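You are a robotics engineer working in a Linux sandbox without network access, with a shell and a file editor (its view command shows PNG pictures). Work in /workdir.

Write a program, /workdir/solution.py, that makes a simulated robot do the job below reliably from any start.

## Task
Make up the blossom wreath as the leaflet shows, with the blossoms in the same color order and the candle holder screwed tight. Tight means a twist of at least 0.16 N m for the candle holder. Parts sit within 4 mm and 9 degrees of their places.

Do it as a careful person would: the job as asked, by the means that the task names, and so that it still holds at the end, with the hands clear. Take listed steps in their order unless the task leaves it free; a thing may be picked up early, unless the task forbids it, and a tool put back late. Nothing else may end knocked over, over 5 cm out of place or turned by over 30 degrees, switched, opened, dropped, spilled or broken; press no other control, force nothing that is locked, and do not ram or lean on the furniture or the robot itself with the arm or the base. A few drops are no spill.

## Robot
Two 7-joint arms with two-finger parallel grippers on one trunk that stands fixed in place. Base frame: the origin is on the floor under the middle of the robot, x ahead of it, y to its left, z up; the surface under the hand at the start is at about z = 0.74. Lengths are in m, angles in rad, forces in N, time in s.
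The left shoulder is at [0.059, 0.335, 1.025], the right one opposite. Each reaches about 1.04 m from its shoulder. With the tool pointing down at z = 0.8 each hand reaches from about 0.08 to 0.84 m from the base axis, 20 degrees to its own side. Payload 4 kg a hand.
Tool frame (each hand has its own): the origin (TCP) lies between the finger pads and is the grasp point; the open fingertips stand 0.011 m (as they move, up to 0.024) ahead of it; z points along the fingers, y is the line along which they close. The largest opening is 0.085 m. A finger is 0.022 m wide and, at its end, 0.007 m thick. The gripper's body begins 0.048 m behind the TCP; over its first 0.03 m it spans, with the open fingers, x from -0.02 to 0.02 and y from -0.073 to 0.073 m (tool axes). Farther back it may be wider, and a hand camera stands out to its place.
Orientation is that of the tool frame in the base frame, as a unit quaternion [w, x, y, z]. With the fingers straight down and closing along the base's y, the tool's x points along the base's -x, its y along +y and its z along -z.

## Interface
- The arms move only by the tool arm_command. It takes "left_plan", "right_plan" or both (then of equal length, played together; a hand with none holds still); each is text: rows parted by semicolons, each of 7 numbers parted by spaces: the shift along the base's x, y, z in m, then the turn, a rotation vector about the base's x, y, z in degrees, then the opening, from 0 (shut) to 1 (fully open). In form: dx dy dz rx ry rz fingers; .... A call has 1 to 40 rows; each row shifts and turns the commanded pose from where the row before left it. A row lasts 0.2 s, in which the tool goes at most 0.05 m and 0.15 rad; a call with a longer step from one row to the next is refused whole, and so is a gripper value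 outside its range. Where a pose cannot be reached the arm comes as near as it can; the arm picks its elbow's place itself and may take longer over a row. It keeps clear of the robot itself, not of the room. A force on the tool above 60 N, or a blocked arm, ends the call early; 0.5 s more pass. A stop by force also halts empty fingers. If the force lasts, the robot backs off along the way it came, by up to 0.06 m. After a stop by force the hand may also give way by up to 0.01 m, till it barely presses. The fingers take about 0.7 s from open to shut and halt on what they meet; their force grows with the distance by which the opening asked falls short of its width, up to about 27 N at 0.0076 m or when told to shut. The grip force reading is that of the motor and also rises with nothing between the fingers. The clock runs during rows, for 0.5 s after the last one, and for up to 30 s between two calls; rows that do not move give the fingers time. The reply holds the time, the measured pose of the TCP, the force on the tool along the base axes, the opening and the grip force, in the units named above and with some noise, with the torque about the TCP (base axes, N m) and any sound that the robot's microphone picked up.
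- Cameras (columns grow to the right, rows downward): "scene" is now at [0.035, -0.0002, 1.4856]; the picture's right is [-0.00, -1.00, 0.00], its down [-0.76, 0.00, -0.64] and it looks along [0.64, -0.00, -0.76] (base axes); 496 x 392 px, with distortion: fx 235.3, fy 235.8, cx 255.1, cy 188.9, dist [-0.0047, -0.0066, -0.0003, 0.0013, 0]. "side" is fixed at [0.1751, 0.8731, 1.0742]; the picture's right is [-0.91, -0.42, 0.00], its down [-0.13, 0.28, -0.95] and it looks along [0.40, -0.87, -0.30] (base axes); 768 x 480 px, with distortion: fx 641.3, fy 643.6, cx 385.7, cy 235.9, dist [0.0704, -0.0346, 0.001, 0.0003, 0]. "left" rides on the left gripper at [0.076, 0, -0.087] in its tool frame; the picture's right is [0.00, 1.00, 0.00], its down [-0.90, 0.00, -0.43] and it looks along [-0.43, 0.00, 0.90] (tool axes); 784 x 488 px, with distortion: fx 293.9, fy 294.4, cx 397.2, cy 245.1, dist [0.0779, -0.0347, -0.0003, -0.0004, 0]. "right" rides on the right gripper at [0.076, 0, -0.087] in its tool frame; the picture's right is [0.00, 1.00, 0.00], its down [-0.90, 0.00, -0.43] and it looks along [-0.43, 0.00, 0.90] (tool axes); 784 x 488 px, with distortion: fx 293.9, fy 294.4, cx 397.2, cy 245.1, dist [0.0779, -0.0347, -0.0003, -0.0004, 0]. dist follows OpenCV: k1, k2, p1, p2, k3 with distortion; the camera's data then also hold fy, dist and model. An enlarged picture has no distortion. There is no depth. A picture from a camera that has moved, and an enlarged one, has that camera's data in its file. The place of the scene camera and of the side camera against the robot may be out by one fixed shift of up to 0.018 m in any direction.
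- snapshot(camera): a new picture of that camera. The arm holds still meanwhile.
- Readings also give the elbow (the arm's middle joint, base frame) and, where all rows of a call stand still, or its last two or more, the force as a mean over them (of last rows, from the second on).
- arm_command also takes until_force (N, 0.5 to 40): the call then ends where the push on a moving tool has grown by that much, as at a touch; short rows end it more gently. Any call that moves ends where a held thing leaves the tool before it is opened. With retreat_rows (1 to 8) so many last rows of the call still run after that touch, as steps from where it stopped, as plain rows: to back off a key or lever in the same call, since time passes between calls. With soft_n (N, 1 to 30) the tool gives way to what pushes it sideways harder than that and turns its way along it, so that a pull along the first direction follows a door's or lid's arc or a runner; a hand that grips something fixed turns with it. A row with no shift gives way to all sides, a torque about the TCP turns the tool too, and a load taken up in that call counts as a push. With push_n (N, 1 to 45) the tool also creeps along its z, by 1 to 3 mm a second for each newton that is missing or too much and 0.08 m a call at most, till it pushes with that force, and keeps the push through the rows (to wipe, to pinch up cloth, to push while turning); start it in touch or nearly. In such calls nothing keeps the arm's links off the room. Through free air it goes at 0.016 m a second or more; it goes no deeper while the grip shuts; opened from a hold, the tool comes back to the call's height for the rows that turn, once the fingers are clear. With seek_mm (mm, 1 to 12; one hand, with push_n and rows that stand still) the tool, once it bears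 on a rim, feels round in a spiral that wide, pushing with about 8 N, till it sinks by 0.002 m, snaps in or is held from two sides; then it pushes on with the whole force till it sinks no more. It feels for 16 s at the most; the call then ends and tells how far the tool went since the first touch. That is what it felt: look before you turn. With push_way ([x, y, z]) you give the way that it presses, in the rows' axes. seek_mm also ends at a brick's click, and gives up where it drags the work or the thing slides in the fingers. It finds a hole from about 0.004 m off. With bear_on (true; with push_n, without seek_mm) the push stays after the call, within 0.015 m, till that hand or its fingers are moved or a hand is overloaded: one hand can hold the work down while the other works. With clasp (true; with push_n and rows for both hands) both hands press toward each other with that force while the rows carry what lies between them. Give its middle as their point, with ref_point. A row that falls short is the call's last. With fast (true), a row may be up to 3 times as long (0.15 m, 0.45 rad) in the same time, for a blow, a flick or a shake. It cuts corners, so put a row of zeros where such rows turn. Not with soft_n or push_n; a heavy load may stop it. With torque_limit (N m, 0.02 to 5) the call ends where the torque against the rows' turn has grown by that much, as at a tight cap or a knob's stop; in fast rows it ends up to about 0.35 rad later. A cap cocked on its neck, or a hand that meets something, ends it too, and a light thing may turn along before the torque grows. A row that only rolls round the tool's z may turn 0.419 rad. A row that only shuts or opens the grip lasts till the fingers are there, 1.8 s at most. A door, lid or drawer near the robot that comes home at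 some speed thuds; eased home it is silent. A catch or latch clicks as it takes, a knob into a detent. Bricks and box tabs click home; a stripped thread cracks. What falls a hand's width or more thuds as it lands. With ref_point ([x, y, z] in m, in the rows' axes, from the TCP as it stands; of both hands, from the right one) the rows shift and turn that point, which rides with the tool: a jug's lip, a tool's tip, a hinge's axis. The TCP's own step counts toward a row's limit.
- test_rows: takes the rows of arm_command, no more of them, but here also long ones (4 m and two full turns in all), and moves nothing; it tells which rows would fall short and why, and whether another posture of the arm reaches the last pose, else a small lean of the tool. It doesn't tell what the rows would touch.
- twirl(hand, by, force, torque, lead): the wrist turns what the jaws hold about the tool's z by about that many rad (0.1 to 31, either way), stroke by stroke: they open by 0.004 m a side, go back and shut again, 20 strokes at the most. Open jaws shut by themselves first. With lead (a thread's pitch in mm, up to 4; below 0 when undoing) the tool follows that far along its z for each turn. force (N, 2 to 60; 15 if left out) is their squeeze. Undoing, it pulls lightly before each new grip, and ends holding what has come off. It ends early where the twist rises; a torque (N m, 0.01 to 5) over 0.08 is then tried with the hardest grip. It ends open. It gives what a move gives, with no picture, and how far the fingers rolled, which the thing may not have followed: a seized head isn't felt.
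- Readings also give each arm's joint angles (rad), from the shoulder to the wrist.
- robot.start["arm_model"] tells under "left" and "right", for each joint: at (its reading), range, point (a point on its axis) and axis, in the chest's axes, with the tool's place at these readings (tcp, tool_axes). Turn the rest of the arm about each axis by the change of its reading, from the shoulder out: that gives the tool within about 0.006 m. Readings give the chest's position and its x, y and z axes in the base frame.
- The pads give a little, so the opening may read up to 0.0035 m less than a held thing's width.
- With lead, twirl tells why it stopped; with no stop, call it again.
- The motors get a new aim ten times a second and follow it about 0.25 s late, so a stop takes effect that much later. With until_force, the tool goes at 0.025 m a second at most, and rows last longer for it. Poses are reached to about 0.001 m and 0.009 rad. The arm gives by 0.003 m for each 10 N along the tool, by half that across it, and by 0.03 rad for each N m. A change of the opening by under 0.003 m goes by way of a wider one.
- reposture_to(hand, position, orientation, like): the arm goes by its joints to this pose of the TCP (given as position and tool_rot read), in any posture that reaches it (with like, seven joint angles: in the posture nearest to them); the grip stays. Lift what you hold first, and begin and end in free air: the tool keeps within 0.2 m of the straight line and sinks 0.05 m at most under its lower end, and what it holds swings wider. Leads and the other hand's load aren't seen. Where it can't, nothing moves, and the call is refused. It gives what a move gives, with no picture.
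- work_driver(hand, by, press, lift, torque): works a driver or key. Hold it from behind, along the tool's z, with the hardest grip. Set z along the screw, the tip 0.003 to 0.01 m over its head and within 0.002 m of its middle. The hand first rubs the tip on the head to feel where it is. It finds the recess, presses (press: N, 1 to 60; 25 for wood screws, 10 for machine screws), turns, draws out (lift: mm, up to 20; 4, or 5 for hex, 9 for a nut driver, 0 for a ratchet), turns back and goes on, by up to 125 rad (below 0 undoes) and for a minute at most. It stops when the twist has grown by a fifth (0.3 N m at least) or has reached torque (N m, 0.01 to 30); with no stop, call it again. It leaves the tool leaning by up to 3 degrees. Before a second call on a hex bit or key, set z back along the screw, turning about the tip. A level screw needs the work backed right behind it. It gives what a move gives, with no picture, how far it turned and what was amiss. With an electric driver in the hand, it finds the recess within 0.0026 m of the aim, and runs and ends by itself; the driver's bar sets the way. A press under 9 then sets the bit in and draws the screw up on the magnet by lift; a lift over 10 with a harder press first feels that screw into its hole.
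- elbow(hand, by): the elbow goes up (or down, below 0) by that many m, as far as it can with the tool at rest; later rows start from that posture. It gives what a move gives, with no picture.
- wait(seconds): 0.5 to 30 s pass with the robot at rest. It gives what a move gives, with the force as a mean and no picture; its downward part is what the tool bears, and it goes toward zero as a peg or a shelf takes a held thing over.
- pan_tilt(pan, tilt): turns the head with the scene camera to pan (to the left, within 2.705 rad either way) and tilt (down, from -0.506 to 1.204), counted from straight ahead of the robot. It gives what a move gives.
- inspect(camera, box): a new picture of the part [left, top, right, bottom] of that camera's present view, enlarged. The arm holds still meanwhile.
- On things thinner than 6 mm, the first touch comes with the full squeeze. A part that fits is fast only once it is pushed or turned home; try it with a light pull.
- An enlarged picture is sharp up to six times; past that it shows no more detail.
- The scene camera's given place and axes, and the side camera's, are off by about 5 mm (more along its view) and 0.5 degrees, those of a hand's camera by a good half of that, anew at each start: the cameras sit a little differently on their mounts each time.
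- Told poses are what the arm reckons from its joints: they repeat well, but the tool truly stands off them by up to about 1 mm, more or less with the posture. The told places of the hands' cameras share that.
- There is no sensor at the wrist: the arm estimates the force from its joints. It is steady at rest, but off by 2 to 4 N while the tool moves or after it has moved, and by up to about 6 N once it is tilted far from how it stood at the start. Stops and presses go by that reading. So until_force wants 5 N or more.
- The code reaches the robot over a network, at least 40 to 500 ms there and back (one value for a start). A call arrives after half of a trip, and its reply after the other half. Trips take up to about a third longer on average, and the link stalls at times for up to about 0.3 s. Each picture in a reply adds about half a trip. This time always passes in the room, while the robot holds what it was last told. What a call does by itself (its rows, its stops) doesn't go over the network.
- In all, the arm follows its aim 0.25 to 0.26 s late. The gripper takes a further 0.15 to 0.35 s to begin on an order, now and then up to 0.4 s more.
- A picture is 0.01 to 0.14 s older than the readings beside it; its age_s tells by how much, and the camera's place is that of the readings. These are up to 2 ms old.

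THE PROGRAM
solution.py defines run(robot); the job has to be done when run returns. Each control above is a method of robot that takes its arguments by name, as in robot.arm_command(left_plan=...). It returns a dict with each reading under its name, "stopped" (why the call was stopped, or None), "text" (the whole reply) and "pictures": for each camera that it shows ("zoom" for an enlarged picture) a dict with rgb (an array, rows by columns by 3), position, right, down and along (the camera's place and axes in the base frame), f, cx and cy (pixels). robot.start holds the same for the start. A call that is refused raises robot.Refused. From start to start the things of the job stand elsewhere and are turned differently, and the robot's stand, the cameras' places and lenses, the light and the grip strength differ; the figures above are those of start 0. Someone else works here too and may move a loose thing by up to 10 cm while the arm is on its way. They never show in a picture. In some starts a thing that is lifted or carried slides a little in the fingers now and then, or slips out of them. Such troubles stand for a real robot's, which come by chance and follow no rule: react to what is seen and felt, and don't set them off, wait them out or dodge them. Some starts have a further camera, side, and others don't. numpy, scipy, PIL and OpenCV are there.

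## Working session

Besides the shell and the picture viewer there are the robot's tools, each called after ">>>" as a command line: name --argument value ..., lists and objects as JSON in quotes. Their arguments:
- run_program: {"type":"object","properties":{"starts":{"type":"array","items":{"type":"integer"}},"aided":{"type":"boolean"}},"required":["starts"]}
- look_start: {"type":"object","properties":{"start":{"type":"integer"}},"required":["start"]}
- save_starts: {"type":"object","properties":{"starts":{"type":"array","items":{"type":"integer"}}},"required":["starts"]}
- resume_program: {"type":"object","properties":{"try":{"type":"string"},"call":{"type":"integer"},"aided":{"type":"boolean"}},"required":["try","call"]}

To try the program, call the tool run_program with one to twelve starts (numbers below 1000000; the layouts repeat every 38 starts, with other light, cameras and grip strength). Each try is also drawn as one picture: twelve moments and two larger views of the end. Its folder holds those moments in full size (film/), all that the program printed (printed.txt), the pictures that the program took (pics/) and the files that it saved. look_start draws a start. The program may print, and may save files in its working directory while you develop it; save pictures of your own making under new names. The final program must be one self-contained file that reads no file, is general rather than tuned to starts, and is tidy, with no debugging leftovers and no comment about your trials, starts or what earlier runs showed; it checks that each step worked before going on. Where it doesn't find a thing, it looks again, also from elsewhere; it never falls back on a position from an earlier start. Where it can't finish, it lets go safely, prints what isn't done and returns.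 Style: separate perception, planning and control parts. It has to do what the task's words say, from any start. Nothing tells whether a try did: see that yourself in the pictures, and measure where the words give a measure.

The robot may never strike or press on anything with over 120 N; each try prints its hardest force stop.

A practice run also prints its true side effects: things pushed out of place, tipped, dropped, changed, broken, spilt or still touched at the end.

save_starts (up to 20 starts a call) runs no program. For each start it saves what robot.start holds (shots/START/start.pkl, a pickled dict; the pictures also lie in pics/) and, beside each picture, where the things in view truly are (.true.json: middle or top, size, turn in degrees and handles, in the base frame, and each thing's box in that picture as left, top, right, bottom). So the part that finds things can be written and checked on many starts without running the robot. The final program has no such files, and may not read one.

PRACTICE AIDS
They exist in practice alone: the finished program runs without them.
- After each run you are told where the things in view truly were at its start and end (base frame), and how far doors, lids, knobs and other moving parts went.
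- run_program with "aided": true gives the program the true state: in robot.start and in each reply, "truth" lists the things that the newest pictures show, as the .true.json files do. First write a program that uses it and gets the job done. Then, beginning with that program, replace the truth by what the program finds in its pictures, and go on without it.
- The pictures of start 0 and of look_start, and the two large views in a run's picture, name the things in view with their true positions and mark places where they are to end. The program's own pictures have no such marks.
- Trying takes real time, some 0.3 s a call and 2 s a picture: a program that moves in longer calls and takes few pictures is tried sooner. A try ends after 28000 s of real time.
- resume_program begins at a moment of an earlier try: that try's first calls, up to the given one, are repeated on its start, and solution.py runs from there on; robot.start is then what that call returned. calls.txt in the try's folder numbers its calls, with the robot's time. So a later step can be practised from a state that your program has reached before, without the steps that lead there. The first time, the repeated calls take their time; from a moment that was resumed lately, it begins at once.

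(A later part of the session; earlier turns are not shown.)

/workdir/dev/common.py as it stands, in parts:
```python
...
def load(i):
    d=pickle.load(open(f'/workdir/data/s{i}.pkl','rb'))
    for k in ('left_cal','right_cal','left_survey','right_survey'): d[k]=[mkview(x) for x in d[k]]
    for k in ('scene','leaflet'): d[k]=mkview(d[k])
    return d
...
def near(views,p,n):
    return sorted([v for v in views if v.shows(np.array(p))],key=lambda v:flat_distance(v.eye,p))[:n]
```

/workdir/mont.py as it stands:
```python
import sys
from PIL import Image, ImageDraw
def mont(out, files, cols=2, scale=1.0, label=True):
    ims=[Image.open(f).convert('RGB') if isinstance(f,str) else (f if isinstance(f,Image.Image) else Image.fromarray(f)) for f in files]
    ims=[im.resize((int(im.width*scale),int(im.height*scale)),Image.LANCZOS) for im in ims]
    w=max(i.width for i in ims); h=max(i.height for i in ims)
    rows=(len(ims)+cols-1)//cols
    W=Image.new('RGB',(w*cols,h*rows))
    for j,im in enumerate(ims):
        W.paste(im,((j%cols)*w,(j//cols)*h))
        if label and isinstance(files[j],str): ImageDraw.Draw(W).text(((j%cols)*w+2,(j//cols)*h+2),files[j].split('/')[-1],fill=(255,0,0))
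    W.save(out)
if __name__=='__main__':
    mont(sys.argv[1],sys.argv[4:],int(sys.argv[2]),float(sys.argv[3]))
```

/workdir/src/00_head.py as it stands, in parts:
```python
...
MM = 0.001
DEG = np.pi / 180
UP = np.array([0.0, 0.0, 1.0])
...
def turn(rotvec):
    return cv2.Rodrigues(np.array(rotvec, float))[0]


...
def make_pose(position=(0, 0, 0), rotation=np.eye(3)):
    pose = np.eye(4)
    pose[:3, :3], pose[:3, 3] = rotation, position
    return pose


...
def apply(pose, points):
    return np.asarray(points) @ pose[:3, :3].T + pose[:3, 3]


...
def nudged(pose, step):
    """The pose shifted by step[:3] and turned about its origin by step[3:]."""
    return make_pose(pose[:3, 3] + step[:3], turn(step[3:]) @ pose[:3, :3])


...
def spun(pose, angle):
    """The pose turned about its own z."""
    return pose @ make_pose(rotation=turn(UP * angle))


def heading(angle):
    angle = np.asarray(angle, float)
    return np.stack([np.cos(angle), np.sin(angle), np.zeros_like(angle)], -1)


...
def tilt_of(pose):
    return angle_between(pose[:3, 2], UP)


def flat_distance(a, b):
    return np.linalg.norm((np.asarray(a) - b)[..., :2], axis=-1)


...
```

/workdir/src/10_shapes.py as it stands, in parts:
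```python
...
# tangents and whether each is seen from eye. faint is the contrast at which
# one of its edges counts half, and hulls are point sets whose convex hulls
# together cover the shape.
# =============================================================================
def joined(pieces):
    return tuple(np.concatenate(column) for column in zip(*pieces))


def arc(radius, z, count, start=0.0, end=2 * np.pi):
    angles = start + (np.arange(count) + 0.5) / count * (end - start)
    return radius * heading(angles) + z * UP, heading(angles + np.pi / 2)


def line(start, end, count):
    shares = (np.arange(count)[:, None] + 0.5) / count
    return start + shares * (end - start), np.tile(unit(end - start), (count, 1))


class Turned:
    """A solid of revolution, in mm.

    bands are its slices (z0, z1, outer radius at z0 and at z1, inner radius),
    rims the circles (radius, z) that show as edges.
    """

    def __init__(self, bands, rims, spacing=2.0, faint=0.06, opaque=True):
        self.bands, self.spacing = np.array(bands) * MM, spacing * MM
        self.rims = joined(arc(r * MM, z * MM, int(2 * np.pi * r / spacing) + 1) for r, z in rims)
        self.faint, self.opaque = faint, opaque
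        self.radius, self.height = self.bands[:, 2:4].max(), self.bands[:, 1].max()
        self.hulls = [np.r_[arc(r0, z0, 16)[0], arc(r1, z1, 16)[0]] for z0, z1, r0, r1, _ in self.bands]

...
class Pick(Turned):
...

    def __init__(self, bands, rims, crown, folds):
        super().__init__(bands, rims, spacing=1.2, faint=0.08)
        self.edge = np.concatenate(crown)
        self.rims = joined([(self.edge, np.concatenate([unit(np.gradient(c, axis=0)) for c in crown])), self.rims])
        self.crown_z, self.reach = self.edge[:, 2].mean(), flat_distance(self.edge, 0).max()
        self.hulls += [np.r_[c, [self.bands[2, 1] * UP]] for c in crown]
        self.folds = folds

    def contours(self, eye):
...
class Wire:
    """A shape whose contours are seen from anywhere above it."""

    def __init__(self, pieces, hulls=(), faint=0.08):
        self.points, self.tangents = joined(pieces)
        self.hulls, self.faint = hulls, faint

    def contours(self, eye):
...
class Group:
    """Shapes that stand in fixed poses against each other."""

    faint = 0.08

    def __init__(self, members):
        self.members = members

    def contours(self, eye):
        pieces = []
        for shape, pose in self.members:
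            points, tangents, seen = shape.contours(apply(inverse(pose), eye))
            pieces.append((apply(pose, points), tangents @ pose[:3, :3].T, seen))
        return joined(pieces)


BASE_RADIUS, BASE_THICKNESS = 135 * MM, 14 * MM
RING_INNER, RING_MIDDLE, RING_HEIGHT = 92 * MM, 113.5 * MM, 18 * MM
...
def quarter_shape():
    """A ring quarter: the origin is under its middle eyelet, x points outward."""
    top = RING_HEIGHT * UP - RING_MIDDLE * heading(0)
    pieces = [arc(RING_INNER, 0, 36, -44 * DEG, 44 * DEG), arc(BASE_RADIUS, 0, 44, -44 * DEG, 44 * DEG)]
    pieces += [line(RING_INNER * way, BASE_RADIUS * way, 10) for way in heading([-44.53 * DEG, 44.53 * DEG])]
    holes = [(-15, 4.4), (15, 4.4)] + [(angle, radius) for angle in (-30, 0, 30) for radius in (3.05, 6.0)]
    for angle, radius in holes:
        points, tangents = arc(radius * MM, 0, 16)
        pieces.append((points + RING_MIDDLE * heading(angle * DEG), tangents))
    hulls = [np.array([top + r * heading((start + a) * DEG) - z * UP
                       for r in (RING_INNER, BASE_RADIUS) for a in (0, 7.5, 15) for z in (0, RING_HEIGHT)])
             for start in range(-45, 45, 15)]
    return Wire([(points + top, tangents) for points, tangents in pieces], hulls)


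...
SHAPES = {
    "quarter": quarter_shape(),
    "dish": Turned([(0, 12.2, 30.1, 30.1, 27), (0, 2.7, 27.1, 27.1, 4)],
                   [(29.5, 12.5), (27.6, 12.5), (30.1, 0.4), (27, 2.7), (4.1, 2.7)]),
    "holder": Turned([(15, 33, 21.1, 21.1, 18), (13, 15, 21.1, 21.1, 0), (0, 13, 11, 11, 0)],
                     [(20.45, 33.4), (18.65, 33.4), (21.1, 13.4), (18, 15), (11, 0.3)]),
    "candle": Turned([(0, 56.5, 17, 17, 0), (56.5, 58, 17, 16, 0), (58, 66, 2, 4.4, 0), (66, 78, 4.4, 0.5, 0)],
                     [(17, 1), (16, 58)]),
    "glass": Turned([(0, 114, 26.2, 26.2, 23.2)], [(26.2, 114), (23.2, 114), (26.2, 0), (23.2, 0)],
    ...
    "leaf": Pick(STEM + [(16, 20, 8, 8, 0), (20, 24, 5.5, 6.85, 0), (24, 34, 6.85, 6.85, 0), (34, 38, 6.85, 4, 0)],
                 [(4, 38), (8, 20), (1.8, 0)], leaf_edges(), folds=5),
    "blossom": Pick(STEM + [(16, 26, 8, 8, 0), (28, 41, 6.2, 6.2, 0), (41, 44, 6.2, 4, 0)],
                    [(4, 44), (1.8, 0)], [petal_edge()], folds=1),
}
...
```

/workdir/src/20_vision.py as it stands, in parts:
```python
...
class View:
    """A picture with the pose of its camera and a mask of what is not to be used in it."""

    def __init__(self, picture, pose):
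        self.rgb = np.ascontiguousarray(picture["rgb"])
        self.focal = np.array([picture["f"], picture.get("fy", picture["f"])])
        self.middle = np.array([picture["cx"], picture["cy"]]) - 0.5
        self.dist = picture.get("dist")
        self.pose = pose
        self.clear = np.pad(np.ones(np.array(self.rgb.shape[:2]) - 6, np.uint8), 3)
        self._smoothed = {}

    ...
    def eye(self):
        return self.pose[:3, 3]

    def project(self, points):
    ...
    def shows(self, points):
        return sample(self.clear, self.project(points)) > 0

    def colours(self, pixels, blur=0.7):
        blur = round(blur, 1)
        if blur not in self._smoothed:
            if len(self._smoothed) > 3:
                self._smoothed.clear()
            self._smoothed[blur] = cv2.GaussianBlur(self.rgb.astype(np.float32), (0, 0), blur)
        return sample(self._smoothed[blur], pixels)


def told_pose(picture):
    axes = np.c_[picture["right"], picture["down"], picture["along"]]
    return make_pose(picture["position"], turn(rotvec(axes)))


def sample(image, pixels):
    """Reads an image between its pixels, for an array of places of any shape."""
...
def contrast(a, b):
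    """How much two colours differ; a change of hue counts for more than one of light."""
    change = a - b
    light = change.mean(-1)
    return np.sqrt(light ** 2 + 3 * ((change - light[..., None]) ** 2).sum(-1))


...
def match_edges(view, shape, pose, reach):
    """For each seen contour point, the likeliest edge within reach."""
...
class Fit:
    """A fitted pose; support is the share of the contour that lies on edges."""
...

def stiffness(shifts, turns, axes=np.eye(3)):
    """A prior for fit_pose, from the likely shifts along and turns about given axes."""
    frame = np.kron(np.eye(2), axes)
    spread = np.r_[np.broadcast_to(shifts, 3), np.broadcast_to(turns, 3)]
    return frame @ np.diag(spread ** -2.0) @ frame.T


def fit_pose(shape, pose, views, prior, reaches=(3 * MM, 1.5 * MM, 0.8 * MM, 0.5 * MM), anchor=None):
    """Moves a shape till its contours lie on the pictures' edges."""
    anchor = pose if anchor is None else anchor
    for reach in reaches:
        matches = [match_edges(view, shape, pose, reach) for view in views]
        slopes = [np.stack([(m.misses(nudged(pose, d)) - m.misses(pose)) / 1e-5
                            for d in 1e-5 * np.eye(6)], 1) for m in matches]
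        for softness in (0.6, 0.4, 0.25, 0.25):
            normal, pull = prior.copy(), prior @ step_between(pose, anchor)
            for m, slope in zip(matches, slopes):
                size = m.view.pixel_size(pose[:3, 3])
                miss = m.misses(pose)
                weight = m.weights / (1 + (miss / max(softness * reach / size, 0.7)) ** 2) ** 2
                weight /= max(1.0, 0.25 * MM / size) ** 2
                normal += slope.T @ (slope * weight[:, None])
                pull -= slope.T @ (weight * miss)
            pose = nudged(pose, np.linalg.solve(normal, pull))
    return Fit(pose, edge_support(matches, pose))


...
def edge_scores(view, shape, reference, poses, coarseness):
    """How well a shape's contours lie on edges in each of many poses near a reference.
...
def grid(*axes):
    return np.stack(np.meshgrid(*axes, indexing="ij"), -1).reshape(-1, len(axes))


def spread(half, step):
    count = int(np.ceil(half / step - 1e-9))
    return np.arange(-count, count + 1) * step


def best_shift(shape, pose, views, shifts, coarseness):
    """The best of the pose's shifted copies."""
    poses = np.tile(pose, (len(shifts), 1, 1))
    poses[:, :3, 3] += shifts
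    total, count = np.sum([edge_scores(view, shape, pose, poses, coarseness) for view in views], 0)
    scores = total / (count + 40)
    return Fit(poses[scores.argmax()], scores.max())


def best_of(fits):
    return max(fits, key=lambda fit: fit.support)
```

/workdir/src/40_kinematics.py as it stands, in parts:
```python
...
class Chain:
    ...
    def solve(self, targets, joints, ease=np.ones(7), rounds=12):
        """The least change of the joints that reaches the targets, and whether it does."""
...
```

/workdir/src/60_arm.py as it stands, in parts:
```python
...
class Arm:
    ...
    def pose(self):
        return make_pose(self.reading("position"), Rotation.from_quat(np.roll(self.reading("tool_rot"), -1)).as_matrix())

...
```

View /workdir/v/a.png

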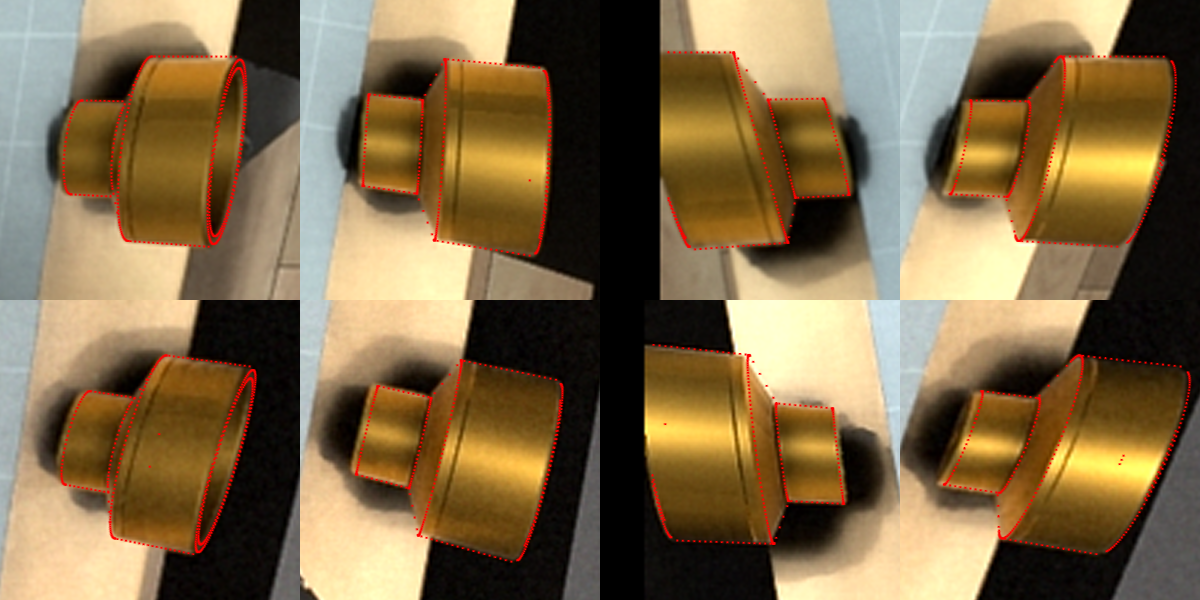

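```bash
cd /workdir && python - <<'E'
s=open('src/10_shapes.py').read()
a=s.index('    "holder": Turned'); b=s.index('    "candle"')
s=s[:a]+'''    "holder": Turned([(15.2, 33, 21.1, 21.1, 18), (11.2, 15.2, 11, 21.1, 0), (0, 11.2, 11, 11, 0)],
                     [(20.45, 33.4), (18.65, 33.4), (21.1, 15.2), (18, 15.2), (11, 11.2), (11, 0.3)]),
'''+s[b:]
open('src/10_shapes.py','w').write(s)
E
cat > dev/t.py <<'E'
exec(open('dev/common.py').read())
from multiprocessing import Pool
CELL=0.002
def ring_map(views,c,z,radii,faint):
    xs=spread(0.3,CELL); ys=spread(0.56,CELL); P=(np.r_[c[:2],z]+grid(xs,ys,[0])).reshape(len(xs),len(ys),3)
    k=spread(max(radii)+0.004,CELL); Z=k[:,None]+1j*k[None]; ring=sum(np.exp(-((abs(Z)-r)/0.0018)**2) for r in radii); ring/=ring.sum(); K=ring*np.exp(2j*np.angle(Z))
    tot=0;cnt=0
    for v in views:
        u=v.project(P); sh=(sample(v.clear,u)>0).astype(np.float32); im=cv2.GaussianBlur(v.colours(u,1.0),(0,0),0.6)
        L=im.mean(-1,keepdims=True); f=np.concatenate([L,1.73*(im-L)],-1); gx,gy=np.gradient(f,axis=(0,1))
        n=sh/((gx*gx+gy*gy).sum(-1)+(0.7*faint*(L[...,0]+40))**2)
        tot=tot+cv2.filter2D((gx*gx-gy*gy).sum(-1)*n,-1,K.real)+cv2.filter2D((2*gx*gy).sum(-1)*n,-1,K.imag); cnt=cnt+cv2.filter2D(sh,-1,ring)
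    return P,tot/(cnt+0.7)
def job(i):
    d=load(i); c=d['left_base'][:3,3]; V=d['left_survey']+d['right_survey']; out={}; s=f'{i}'
    for kind,z,radii in (('dish',0.0125,(0.030,0.027)),('holder',0.0334,(0.021,0.018)),('candle',0.058,(0.017,)),('glass',0.114,(0.026,0.023))):
        S=SHAPES[kind]; F=[]
        for g in (0.741,0.748):
            P,m=ring_map(V,c,g+z,radii,S.faint); pk=np.argwhere(m==cv2.dilate(m,np.ones((11,11)))); pk=pk[np.argsort(-m[tuple(pk.T)])[:8]]
            for a in pk:
                p=P[tuple(a)]; vs=near(V,p-[0,0,z/2],4); f=fit_pose(S,make_pose(p-[0,0,z]),vs,stiffness(0.01,0.2)) if len(vs)>1 else None
                if f: F.append((f.support,m[tuple(a)],f.pose))
        F.sort(key=lambda x:-x[0]); o=[f for f in F if flat_distance(f[2][:3,3],F[0][2][:3,3])>0.02]
        out[kind]=F[0][2]; s+=f' | {kind[0]} {F[0][0]:.2f} r{F[0][1]:.2f} ({o[0][0]:.2f}) z{F[0][2][2,3]*1000:.0f} t{tilt_of(F[0][2])/DEG:.0f}'
    return s,out
t=time.time(); R=Pool(2).map(job,range(20)); print('\n'.join(r[0] for r in R),time.time()-t); pickle.dump([r[1] for r in R],open('data/round.pkl','wb'))
E
python dev/t.py
```

```text
0 | d 0.65 r0.75 (0.22) z748 t2 | h 0.67 r0.72 (0.21) z748 t0 | c 0.69 r0.75 (0.21) z750 t0 | g 0.60 r0.41 (0.14) z748 t0
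1 | d 0.34 r0.66 (0.20) z740 t2 | h 0.70 r0.70 (0.19) z749 t1 | c 0.53 r0.67 (0.22) z752 t0 | g 0.61 r0.37 (0.15) z749 t0
2 | d 0.54 r0.72 (0.18) z747 t1 | h 0.64 r0.71 (0.23) z748 t1 | c 0.72 r0.56 (0.19) z750 t0 | g 0.58 r0.38 (0.12) z748 t0
3 | d 0.31 r0.60 (0.19) z738 t2 | h 0.57 r0.73 (0.18) z748 t5 | c 0.71 r0.74 (0.21) z749 t0 | g 0.63 r0.48 (0.12) z748 t0
4 | d 0.43 r0.74 (0.20) z748 t3 | h 0.64 r0.70 (0.20) z748 t1 | c 0.53 r0.60 (0.22) z752 t0 | g 0.56 r0.44 (0.13) z749 t0
5 | d 0.34 r0.61 (0.18) z742 t4 | h 0.67 r0.72 (0.19) z749 t1 | c 0.59 r0.53 (0.23) z741 t0 | g 0.63 r0.49 (0.15) z748 t0
6 | d 0.43 r0.75 (0.18) z749 t1 | h 0.21 r0.43 (0.18) z750 t4 | c 0.70 r0.53 (0.18) z750 t0 | g 0.52 r0.35 (0.11) z749 t0
7 | d 0.64 r0.75 (0.19) z748 t1 | h 0.62 r0.74 (0.20) z749 t1 | c 0.70 r0.58 (0.20) z743 t0 | g 0.58 r0.46 (0.11) z749 t0
8 | d 0.62 r0.73 (0.20) z747 t1 | h 0.55 r0.58 (0.20) z739 t3 | c 0.67 r0.74 (0.19) z749 t0 | g 0.59 r0.37 (0.12) z748 t0
9 | d 0.30 r0.68 (0.18) z741 t0 | h 0.54 r0.70 (0.23) z749 t6 | c 0.71 r0.53 (0.22) z750 t0 | g 0.62 r0.43 (0.13) z748 t0
10 | d 0.38 r0.75 (0.19) z749 t2 | h 0.64 r0.72 (0.21) z749 t1 | c 0.71 r0.50 (0.20) z750 t0 | g 0.54 r0.40 (0.15) z740 t0
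11 | d 0.34 r0.76 (0.18) z748 t1 | h 0.58 r0.73 (0.18) z749 t1 | c 0.65 r0.49 (0.19) z751 t0 | g 0.46 r0.33 (0.11) z750 t0
12 | d 0.31 r0.66 (0.20) z740 t3 | h 0.71 r0.72 (0.19) z748 t1 | c 0.74 r0.74 (0.15) z749 t0 | g 0.62 r0.41 (0.14) z748 t0
13 | d 0.57 r0.75 (0.20) z747 t4 | h 0.69 r0.71 (0.20) z748 t0 | c 0.69 r0.74 (0.16) z749 t0 | g 0.63 r0.44 (0.13) z748 t0
14 | d 0.41 r0.68 (0.20) z748 t2 | h 0.20 r0.47 (0.19) z747 t3 | c 0.73 r0.54 (0.22) z750 t0 | g 0.65 r0.47 (0.11) z748 t0
15 | d 0.36 r0.75 (0.17) z748 t1 | h 0.59 r0.57 (0.20) z742 t3 | c 0.57 r0.75 (0.23) z750 t0 | g 0.54 r0.45 (0.11) z749 t0
16 | d 0.44 r0.74 (0.18) z750 t0 | h 0.63 r0.71 (0.22) z749 t1 | c 0.64 r0.73 (0.22) z750 t1 | g 0.55 r0.40 (0.13) z749 t0
17 | d 0.42 r0.74 (0.19) z747 t1 | h 0.57 r0.70 (0.20) z750 t6 | c 0.74 r0.53 (0.19) z750 t0 | g 0.65 r0.39 (0.13) z748 t0
18 | d 0.61 r0.74 (0.19) z748 t1 | h 0.63 r0.54 (0.18) z741 t6 | c 0.68 r0.75 (0.24) z750 t0 | g 0.62 r0.40 (0.12) z748 t0
19 | d 0.41 r0.75 (0.19) z748 t2 | h 0.60 r0.72 (0.20) z748 t2 | c 0.69 r0.60 (0.19) z742 t0 | g 0.62 r0.45 (0.20) z749 t0 109.2869291305542
```

```bash
cd /workdir && cat > dev/t.py <<'E'
exec(open('dev/common.py').read())
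RD=pickle.load(open('data/round.pkl','rb'))
names=['pink','leaf','white','purple','leaf','yellow','pink','leaf','white','purple','leaf']
col=dict(pink=(255,100,180),leaf=(0,160,0),white=(255,255,255),purple=(160,60,255),yellow=(255,255,0),mat=(80,140,255),table=(170,110,50),quarter=(120,255,120),dish=(255,120,0),holder=(255,0,0),candle=(0,255,255))
ims=[]
for ref in ('wood','mat'):
  im=np.zeros((700,600,3),np.uint8)
  def px(u,v): return int(250+u*350),int(330-v*230)
  for g in np.arange(-2,2,0.2): cv2.line(im,px(g,-3),px(g,3),(50,50,50) if abs(g)>.01 else (120,120,120)); cv2.line(im,px(-3,g),px(3,g),(50,50,50) if abs(g)>.01 else (120,120,120))
  for i in range(20):
    d=load(i); c=d['left_base'][:3,3]; tr=d['start']
    its=[(n,np.array(t['middle'])+arc(0.017 if n!='leaf' else 0.004,0.010,30)[0]) for n,t in zip(names,tr[5:])]+[('quarter',np.array(tr[2]['middle'])+arc(0.01,0.009,20)[0]+[0.013,0,0])]
    its+=[('mat',c+p+arc(0.01,-0.014,20)[0]) for p in ([0.12,0.12,0],[0,-0.25,0],[0,-0.4,0])]+[('table',c+p+arc(0.01,-0.022,20)[0]) for p in ([-0.19,0,0],[0,0.48,0],[0,-0.53,0])]
    its+=[(k,apply(RD[i][k],arc(r,z,30)[0])) for k,r,z in (('dish',0.028,0.008),('holder',0.019,0.025),('candle',0.01,0.04))]
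    for side in ('left','right'):
        v=d[side+'_cal'][0]; w=np.median(np.log(v.colours(v.project(c+(arc(0.07,0,100)[0] if ref=='wood' else arc(0.146,-0.014,100)[0])))+5),0)
        if ref=='mat': w=w+[0.35,0,-0.45]
        for n,P in its:
            for v in near(d[side+'_survey'],P.mean(0),2):
                x=np.log(v.colours(v.project(P))+5)-w; cv2.circle(im,px(np.median(x[:,0]-x[:,1]),np.median(x[:,2]-x[:,1])),2,col[n],-1)
  ims.append(im)
mont('v/a.png',ims,2)
print(tr[5])
E
python dev/t.py
```

```text
Traceback (most recent call last):
  File "/workdir/dev/t.py", line 12, in <module>
    its=[(n,np.array(t['middle'])+arc(0.017 if n!='leaf' else 0.004,0.010,30)[0]) for n,t in zip(names,tr[5:])]+[('quarter',np.array(tr[2]['middle'])+arc(0.01,0.009,20)[0]+[0.013,0,0])]
                     ~^^^^^^^^^^
KeyError: 'middle'
```

View /workdir/v/a.png

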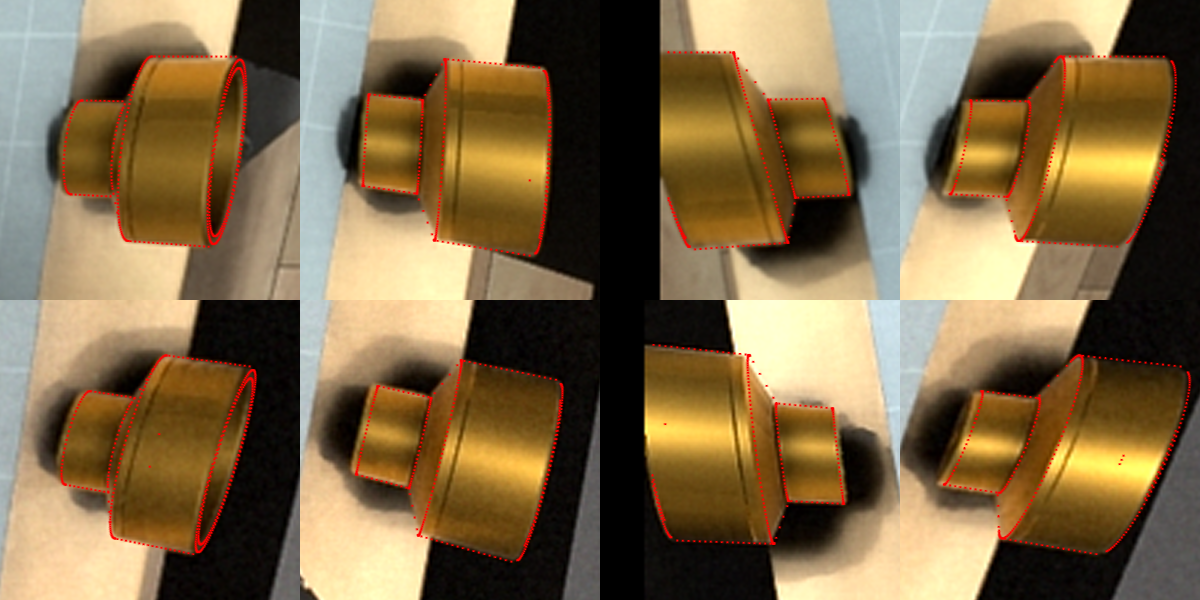

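```bash
cd /workdir && python -c "
import pickle; d=pickle.load(open('data/s0.pkl','rb')); print(len(d['start']),d['start'][5]); print([k for k in d['start'][5] if 'cent' in k][0])" | tee /tmp/o && sed -i "s/'middle'/'$(tail -1 /tmp/o)'/g" dev/t.py && python dev/t.py >/dev/null
```

```text
16 {'name': 'blossom pick', 'centre': [0.364, -0.041, 0.762], 'size': [0.051, 0.053, 0.044], 'yaw': -101.0, 'tilt': 0, 'foot_top_z': [0.74, 0.784]}
centre
```

View /workdir/v/a.png

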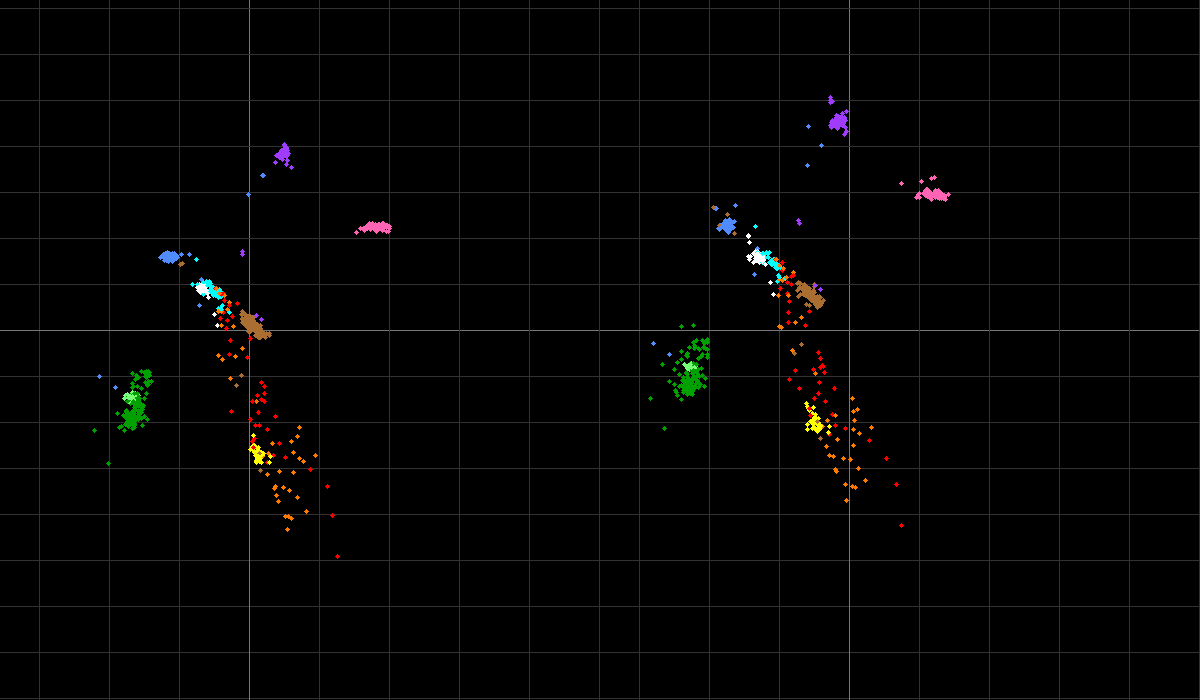

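```bash
cd /workdir && python - <<'E'
import pickle
for i in (0,7):
    d=pickle.load(open(f'data/s{i}.pkl','rb')); print([t['size'][:2] for t in d['start'][5:]])
s=open('src/10_shapes.py').read()
s=s.replace('''# one of its edges counts half, and hulls are point sets whose convex hulls
# together cover the shape.''','''# one of its edges counts half, hulls are point sets whose convex hulls
# together cover the shape, and skin are points that show the shape's colour.''')
s=s.replace('''    def __init__(self, bands, rims, spacing=2.0, faint=0.06, opaque=True):
        self.bands, self.spacing = np.array(bands) * MM, spacing * MM
''','''    def __init__(self, bands, rims, spacing=2.0, faint=0.06, opaque=True):
        self.bands, self.spacing = np.array(bands) * MM, spacing * MM
        self.skin = arc(0.8 * self.bands[0, 2], self.bands[0, :2].mean(), 24)[0]
''')
s=s.replace('''    bands are its slices (z0, z1, outer radius at z0 and at z1, inner radius),
    rims the circles''','''    bands are its slices (z0, z1, outer radius at z0 and at z1, inner radius),
    the main one first; rims are the circles''')
s=s.replace('''        self.folds = folds
''','''        self.skin = self.edge[::4] * [0.75, 0.75, 1]
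''').replace("def __init__(self, bands, rims, crown, folds):","def __init__(self, bands, rims, crown):").replace(", folds=5","").replace(", folds=1","")
s=s.replace('''    def __init__(self, pieces, hulls=(), faint=0.08):
        self.points, self.tangents = joined(pieces)
        self.hulls, self.faint = hulls, faint
''','''    faint = 0.08

    def __init__(self, pieces, hulls=(), skin=()):
        self.points, self.tangents = joined(pieces)
        self.hulls, self.skin = hulls, skin
''')
s=s.replace('''    return Wire([(points + top, tangents) for points, tangents in pieces], hulls)''','''    skin = np.concatenate([arc(RING_MIDDLE + r * MM, 0, 14, -43 * DEG, 43 * DEG)[0] for r in (-15, 15)])
    return Wire([(points + top, tangents) for points, tangents in pieces], hulls, skin + top)''')
s=s.replace('''Turned([(0, 56.5, 17, 17, 0), (56.5, 58, 17, 16, 0), (58, 66, 2, 4.4, 0), (66, 78, 4.4, 0.5, 0)],
                     [(17, 1), (16, 58)])''','''Turned([(0, 58.5, 17, 17, 0), (58.5, 60, 17, 16, 0), (60, 68, 2, 4.4, 0), (68, 80, 4.4, 0.5, 0)],
                     [(17, 1), (16, 60)])''')
open('src/10_shapes.py','w').write(s)

s=open('src/20_vision.py').read()
s=s.replace('''    """A picture with the pose of its camera and a mask of what is not to be used in it."""

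    def __init__(self, picture, pose):''','''    """A picture with the pose of its camera and a mask of what is clear in it.

    balance is the hue that this camera sees in the base's wood; hues count from there.
    """

    def __init__(self, picture, pose, balance=0.0):''').replace("        self.pose = pose\n        self.clear","        self.pose, self.balance = pose, balance\n        self.clear")
s=s.replace('''

def told_pose(picture):''','''
    def hues(self, points):
        light = np.log(self.colours(self.project(points), 1.0) + 5)
        return light[..., ::2] - light[..., 1:2] - self.balance


def told_pose(picture):''')
s=s.replace('''            if len(self._smoothed) > 3:
                self._smoothed.clear()
            self._smoothed[blur] = cv2.GaussianBlur(self.rgb.astype(np.float32), (0, 0), blur)
        return sample(self._smoothed[blur], pixels)''','''            self._smoothed[blur] = cv2.GaussianBlur(self.rgb, (0, 0), blur)
        return sample(self._smoothed[blur], pixels).astype(np.float32)''')
s=s.replace('''    change = a - b
    light = change.mean(-1)
    return np.sqrt(light ** 2 + 3 * ((change - light[..., None]) ** 2).sum(-1))''','''    red, green, blue = np.moveaxis(a - b, -1, 0)
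    return np.sqrt((red + green + blue) ** 2 / 9 + (red - green) ** 2 + (green - blue) ** 2 + (blue - red) ** 2)''')
a=s.index('def stiffness'); b=s.index('def fit_pose')
s=s[:a]+'''def stiffness(shifts, turns, axes=np.eye(3), lever=np.zeros(3)):
    """A prior for a pose, from its likely shifts along and turns about given axes.

    The turns go round the point that lies lever from the pose's origin.
    """
    moves = np.kron(np.eye(2), axes.T)
    moves[:3, 3:] = axes.T @ np.cross(lever, np.eye(3))
    likely = np.r_[np.broadcast_to(shifts, 3), np.broadcast_to(turns, 3)]
    return moves.T @ np.diag(likely ** -2.0) @ moves


'''+s[b:]
a=s.index('def best_shift'); b=s.index('def best_of')
s=s[:a]+'''def pose_scores(shape, reference, poses, views, coarseness):
    total, count = np.sum([edge_scores(view, shape, reference, poses, coarseness) for view in views], 0)
    return total / (count + 40)


def variants(pose, steps):
    """The pose nudged by each of many steps."""
    poses = np.tile(pose, (len(steps), 1, 1))
    poses[:, :3, 3] += steps[:, :3]
    poses[:, :3, :3] = Rotation.from_rotvec(steps[:, 3:]).as_matrix() @ pose[:3, :3]
    return poses


def best_shift(shape, pose, views, shifts, coarseness):
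    """The best of the pose's shifted copies."""
    poses = variants(pose, np.pad(shifts, ((0, 0), (0, 3))))
    scores = pose_scores(shape, pose, poses, views, coarseness)
    return Fit(poses[scores.argmax()], scores.max())


def home_in(shape, pose, views, prior, coarseness=2 * MM, count=300):
    """Fits a shape that may be as far off as the prior allows.

    Trial poses are drawn round the best of the last ones, on ever finer edges.
    """
    random = np.random.default_rng(0)
    middle, scatter = np.zeros(6), np.linalg.inv(prior)
    for grain in np.geomspace(coarseness, 0.5 * MM, 7):
        steps = middle + random.standard_normal((count, 6)) @ np.linalg.cholesky(scatter).T
        scores = pose_scores(shape, nudged(pose, middle), variants(pose, steps), views, grain)
        best = steps[np.argsort(-scores)[:count // 12]]
        middle, scatter = best.mean(0), 0.8 * np.cov(best.T) + 0.15 * scatter
    return fit_pose(shape, nudged(pose, middle), views, prior, (1.5 * MM, 0.8 * MM, 0.5 * MM), anchor=pose)


'''+s[b:]
open('src/20_vision.py','w').write(s)
E
cat > src/30_finding.py <<'E'
# =============================================================================
# Perception: finding the loose parts
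# =============================================================================

# Log ratios of red and of blue to green, counted from the base's wood, and how far they spread.
HUES = {"green": ((-0.42, -0.27), (0.21, 0.30)), "brass": ((0.10, -0.72), (0.22, 0.48)),
        "white": ((-0.125, 0.17), (0.06, 0.11)), "pink": ((0.40, 0.45), (0.25, 0.18)),
        "yellow": ((0.04, -0.62), (0.16, 0.36)), "purple": ((0.10, 0.77), (0.20, 0.30))}
FOUND, SURE = 0.3, 0.45


def likeness(hues, colour):
    middle, width = HUES[colour]
    off = (hues - middle) / width
    return 1 / (1 + (off[..., 0] ** 2 + off[..., 1] ** 2) ** 3)


def colour_share(views, points, colour):
    """For each point, how much of what the views show there has that colour."""
    shown = [view.shows(points) for view in views]
    return sum(s * likeness(view.hues(points), colour) for s, view in zip(shown, views)) / (sum(shown) + 0.2)


def nearest_views(views, point, count=4):
    return sorted((v for v in views if v.shows(point)), key=lambda v: flat_distance(v.eye, point))[:count]


class Area:
    """A level grid in which things are sought; ground is the height of the mat."""

    CELL = 2 * MM

    def __init__(self, middle, halves, ground):
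        xs, ys = (at + spread(half, self.CELL) for at, half in zip(middle, halves))
        self.points, self.ground = grid(xs, ys, [ground]).reshape(len(xs), len(ys), 3), ground

    def peaks(self, layers, heights, least):
        """The places where maps, one for each height, have their peaks; the highest first."""
        best, level = np.max(layers, 0).astype(np.float32), np.argmax(layers, 0)
        cells = np.nonzero((best > least) & (best == cv2.dilate(best, np.ones((19, 19)))))
        places = self.points[cells] + np.outer(np.asarray(heights)[level[cells]], UP)
        return list(places[np.argsort(-best[cells])])

    def patches(self, views, colour, size):
        """The middles of patches of a colour that are about that size."""
        heights, layers = (4 * MM, 14 * MM, 24 * MM, 34 * MM), []
        for height in heights:
            share = colour_share(views, self.points[::2, ::2] + height * UP, colour) ** 2
            share = cv2.resize(share, self.points.shape[1::-1])
            near, wide = (cv2.GaussianBlur(share, (0, 0), k * size / self.CELL) for k in (0.25, 0.55))
            layers.append(near - 1.2 * wide)
        return self.peaks(layers, heights, 0.025)

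    def rings(self, views, shape):
        """The middles of level circles that could be a round part's rim."""
        _, rim, _, outer, inner = shape.bands[0]
        across = spread(outer + 4 * MM, self.CELL)
        offsets = across[:, None] + 1j * across
        ring = sum(np.exp(-((abs(offsets) - r) / (1.8 * MM)) ** 2) for r in (outer, inner or outer))
        ring /= ring.sum()
        facing = ring * np.exp(2j * np.angle(offsets))
        heights, layers = (rim - 7 * MM, rim), []
        for height in heights:
            total, count = 0, 0.7
            for view in views:
                pixels = view.project(self.points + height * UP)
                shown = np.float32(sample(view.clear, pixels) > 0)
                plan = cv2.GaussianBlur(view.colours(pixels, 1.0), (0, 0), 0.6)
                light = plan.mean(-1, keepdims=True)
                dx, dy = np.gradient(np.dstack([light, 1.7 * (plan - light)]), axis=(0, 1))
                weight = shown / ((dx * dx + dy * dy).sum(-1) + (0.7 * shape.faint * (light[..., 0] + 40)) ** 2)
                total += (cv2.filter2D((dx * dx - dy * dy).sum(-1) * weight, -1, facing.real)
                          + cv2.filter2D((2 * dx * dy).sum(-1) * weight, -1, facing.imag))
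                count += cv2.filter2D(shown, -1, ring)
            layers.append(total / count)
        return [place - (rim - shape.skin[0, 2]) * UP for place in self.peaks(layers, heights, 0.15)]


def centred(shape, middle, rotation):
    return make_pose(middle - rotation @ shape.skin.mean(0), rotation)


def leanings(most):
    """Rotations that lean z to all sides, by up to most and about 22 degrees apart."""
    return [turn(tilt * heading(side)) for tilt in np.arange(0, most + 0.01, 22.5 * DEG)
            for side in np.linspace(0, 2 * np.pi, int(16 * np.sin(tilt)) + 1, endpoint=False)]


def with_petals_matched(fit, views, prior):
    """A blossom's fit, turned about its stem so that the petals' ruffles match."""
    shape = SHAPES["blossom"]
    count = len(shape.edge)
    matches = [match_edges(view, shape, fit.pose, 2 * MM) for view in views]
    misses, slopes, weights = [], [], []
    for m in matches:
        rim = m.index < count
        rolled = np.array([shape.edge[(m.index[rim] - k) % count] @ turn(UP * k * 2 * np.pi / count).T
                           for k in range(count)])
        misses.append(((m.view.project(apply(fit.pose, rolled)) - m.pixels[rim]) * m.normals[rim]).sum(-1))
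        slopes.append(m.slopes(fit.pose)[rim])
        weights.append(m.weights[rim])
    misses, slopes, weights = np.hstack(misses), np.vstack(slopes), np.hstack(weights)
    misses -= (misses * weights) @ slopes @ np.linalg.solve(slopes.T @ (slopes * weights[:, None]) + prior, slopes.T)
    likeliest = np.argsort(np.abs(misses) @ weights)[:3]
    return best_of(fit_pose(shape, spun(fit.pose, k * 2 * np.pi / count), views, prior, (MM, 0.7 * MM, 0.5 * MM))
                   for k in likeliest)


def refit(kind, pose, views, prior, coarseness=2 * MM):
    """The exact pose of a part whose pose is known as well as the prior says."""
    shape = SHAPES[kind]
    fit = best_of([fit_pose(shape, pose, views, prior), home_in(shape, pose, views, prior, coarseness)])
    return best_of([fit, with_petals_matched(fit, views, prior)]) if kind == "blossom" else fit


def confirm(kind, colour, pose, views, shift=3 * MM, lean=0.15):
    """Fits a part that lies near a pose. Its support also weighs the part's colour."""
    shape = SHAPES[kind]
    turns = (0.02, 0.02, 0.05) if kind == "quarter" else lean
    fit = refit(kind, pose, views, stiffness(shift, turns, lever=pose[:3, :3] @ shape.skin.mean(0)))
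    if colour in ("green", "white", "pink", "yellow", "purple"):
        fit.support *= min(1, colour_share(views, apply(fit.pose, shape.skin), colour).mean() / 0.35)
    return fit


def fit_patch(kind, colour, middle, views, most_lean):
    """The best fit of a part to a patch of its colour, over all its turns and leans."""
    shape = SHAPES[kind]
    spins = {"quarter": np.arange(0, 360, 6), "leaf": np.arange(0, 72, 14.4)}.get(kind, np.zeros(1)) * DEG
    across = spread(0.035, 7 * MM) if kind == "quarter" else spread(8 * MM, 4 * MM)
    shifts = np.pad(grid(across, across, spread(6 * MM, 6 * MM)), ((0, 0), (0, 3)))
    trials = []
    for leaning in leanings(most_lean):
        poses = np.concatenate([variants(centred(shape, middle, leaning @ turn(UP * spin)), shifts) for spin in spins])
        shares = colour_share(views, shape.skin @ poses[:, :3, :3].transpose(0, 2, 1) + poses[:, None, :3, 3], colour)
        likely = np.argsort(-shares.mean(1))[:60]
        scores = pose_scores(shape, poses[likely[0]], poses[likely], views, 2.5 * MM) * shares[likely].mean(1)
        trials.append(Fit(poses[likely[scores.argmax()]], scores.max()))
    trials.sort(key=lambda fit: -fit.support)
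    return best_of(confirm(kind, colour, trial.pose, views) for trial in trials[:4])


def find_parts(kind, colour, count, views, area, taken=()):
    """Up to count parts of one kind and colour, but none whose middle is at a taken place.

    Parts that stand are sought first, then those that lie tipped.
    """
    shape, fits = SHAPES[kind], []
    apart = 0.04 if kind == "quarter" else 0.022

    def chosen(least):
        kept = []
        for fit in sorted(fits, key=lambda f: -f.support):
            if fit.support > least and is_free(apply(fit.pose, shape.skin.mean(0)), kept):
                kept.append(fit)
        return kept[:count]

    def is_free(place, others):
        return all(flat_distance(place, other) > apart
                   for other in [*taken, *(apply(fit.pose, shape.skin.mean(0)) for fit in others)])

    def try_places(places, fitter):
        for place in [p for p in places if is_free(p, [])][:3 * count + 3]:
            near = nearest_views(views, place)
            if len(chosen(SURE)) < count and len(near) > 1 and is_free(place, chosen(SURE)):
                fit = fitter(place, near)
                if abs(apply(fit.pose, np.concatenate(shape.hulls))[:, 2].min() - area.ground - 0.015) < 0.03:
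                    fits.append(fit)

    if kind in ("dish", "holder", "candle", "glass"):
        try_places(area.rings(views, shape), lambda at, near: confirm(kind, colour, centred(shape, at, np.eye(3)), near))
    if colour and len(chosen(SURE)) < count:
        patches = area.patches(views, colour, 0.06 if kind == "leaf" else 0.05)
        for most_lean in (0,) if kind == "quarter" else (0, 135 * DEG):
            try_places(patches, lambda at, near: fit_patch(kind, colour, at, near, most_lean))
    return chosen(FOUND)
E
cat >> dev/common.py <<'E'
def loadb(i):
    d=load(i); c=d['left_base'][:3,3]
    for s in ('left','right'):
        for v in d[s+'_cal']+d[s+'_survey']: v.balance=0.
        b=np.median(d[s+'_cal'][0].hues(c+arc(0.07,0,100)[0]),0)
        for v in d[s+'_cal']+d[s+'_survey']: v.balance=b
    return d
E
cat > dev/find_test.py <<'E'
exec(open('dev/common.py').read())
from multiprocessing import Pool
KIT=[('quarter','green',4),('blossom','yellow',2),('blossom','pink',2),('blossom','purple',2),('dish','brass',1),('holder','brass',1),('candle','white',1),('glass',None,1),('blossom','white',2),('leaf','green',4)]
def job(i):
    d=loadb(i); c=d['left_base'][:3,3]; V=d['left_survey']+d['right_survey']; A=Area(c,(0.3,0.56),c[2]-BASE_THICKNESS); s=f'{i}'; taken=[]; out=[]; t0=time.time()
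    for kind,col,n in KIT:
        t=time.time(); F=find_parts(kind,col,n,V,A,taken); S=SHAPES[kind]
        for f in F: taken+=list(apply(f.pose,S.skin)) if kind=='quarter' else [apply(f.pose,S.skin.mean(0))]; out.append((kind,col,f.pose,f.support))
        s+=f'|{(col if kind=="blossom" else kind)[:2]} '+' '.join(f'{f.support*100:.0f}'+(f'/{tilt_of(f.pose)/DEG:.0f}' if tilt_of(f.pose)>5*DEG else '') for f in F)+' MISS'*(n-len(F))
    return s+f' {time.time()-t0:.0f}s',out
I=[int(a) for a in sys.argv[1:]] or range(20)
R=Pool(2).map(job,I,1); print('\n'.join(r[0] for r in R)); pickle.dump(dict(zip(I,[r[1] for r in R])),open('data/found.pkl','wb'))
E
python dev/find_test.py 0 1 6 13
```

```text
[[0.051, 0.053], [0.065, 0.067], [0.051, 0.053], [0.051, 0.053], [0.065, 0.067], [0.051, 0.053], [0.051, 0.053], [0.065, 0.067], [0.051, 0.053], [0.051, 0.053], [0.065, 0.067]]
[[0.051, 0.053], [0.065, 0.067], [0.051, 0.053], [0.051, 0.053], [0.065, 0.067], [0.051, 0.053], [0.051, 0.053], [0.065, 0.067], [0.051, 0.053], [0.051, 0.053], [0.065, 0.067]]multiprocessing.pool.RemoteTraceback: 
"""
Traceback (most recent call last):
  File "/workdir/dev/find_test.py", line 7, in job
    t=time.time(); F=find_parts(kind,col,n,V,A,taken); S=SHAPES[kind]
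                     ~~~~~~~~~~^^^^^^^^^^^^^^^^^^^^^^
  File "/workdir/src/30_finding.py", line 175, in find_parts
    try_places(patches, lambda at, near: fit_patch(kind, colour, at, near, most_lean))
    ~~~~~~~~~~^^^^^^^^^^^^^^^^^^^^^^^^^^^^^^^^^^^^^^^^^^^^^^^^^^^^^^^^^^^^^^^^^^^^^^^^
  File "/workdir/src/30_finding.py", line 166, in try_places
    fit = fitter(place, near)
  File "/workdir/src/30_finding.py", line 175, in <lambda>
    try_places(patches, lambda at, near: fit_patch(kind, colour, at, near, most_lean))
                                         ~~~~~~~~~^^^^^^^^^^^^^^^^^^^^^^^^^^^^^^^^^^^
  File "/workdir/src/30_finding.py", line 140, in fit_patch
    return best_of(confirm(kind, colour, trial.pose, views) for trial in trials[:4])
  File "/workdir/src/20_vision.py", line 258, in best_of
    return max(fits, key=lambda fit: fit.support)
  File "/workdir/src/30_finding.py", line 140, in <genexpr>
    return best_of(confirm(kind, colour, trial.pose, views) for trial in trials[:4])
                   ~~~~~~~^^^^^^^^^^^^^^^^^^^^^^^^^^^^^^^^^
  File "/workdir/src/30_finding.py", line 120, in confirm
    fit = refit(kind, pose, views, stiffness(shift, turns, lever=pose[:3, :3] @ shape.skin.mean(0)))
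  File "/workdir/src/30_finding.py", line 113, in refit
    return best_of([fit, with_petals_matched(fit, views, prior)]) if kind == "blossom" else fit
                         ~~~~~~~~~~~~~~~~~~~^^^^^^^^^^^^^^^^^^^
  File "/workdir/src/30_finding.py", line 100, in with_petals_matched
    slopes.append(m.slopes(fit.pose)[rim])
                  ^^^^^^^^
AttributeError: 'Edges' object has no attribute 'slopes'
"""

The above exception was the direct cause of the following exception:

Traceback (most recent call last):
  File "/workdir/dev/find_test.py", line 12, in <module>
    R=Pool(2).map(job,I,1); print('\n'.join(r[0] for r in R)); pickle.dump(dict(zip(I,[r[1] for r in R])),open('data/found.pkl','wb'))
AttributeError: 'Edges' object has no attribute 'slopes'
```

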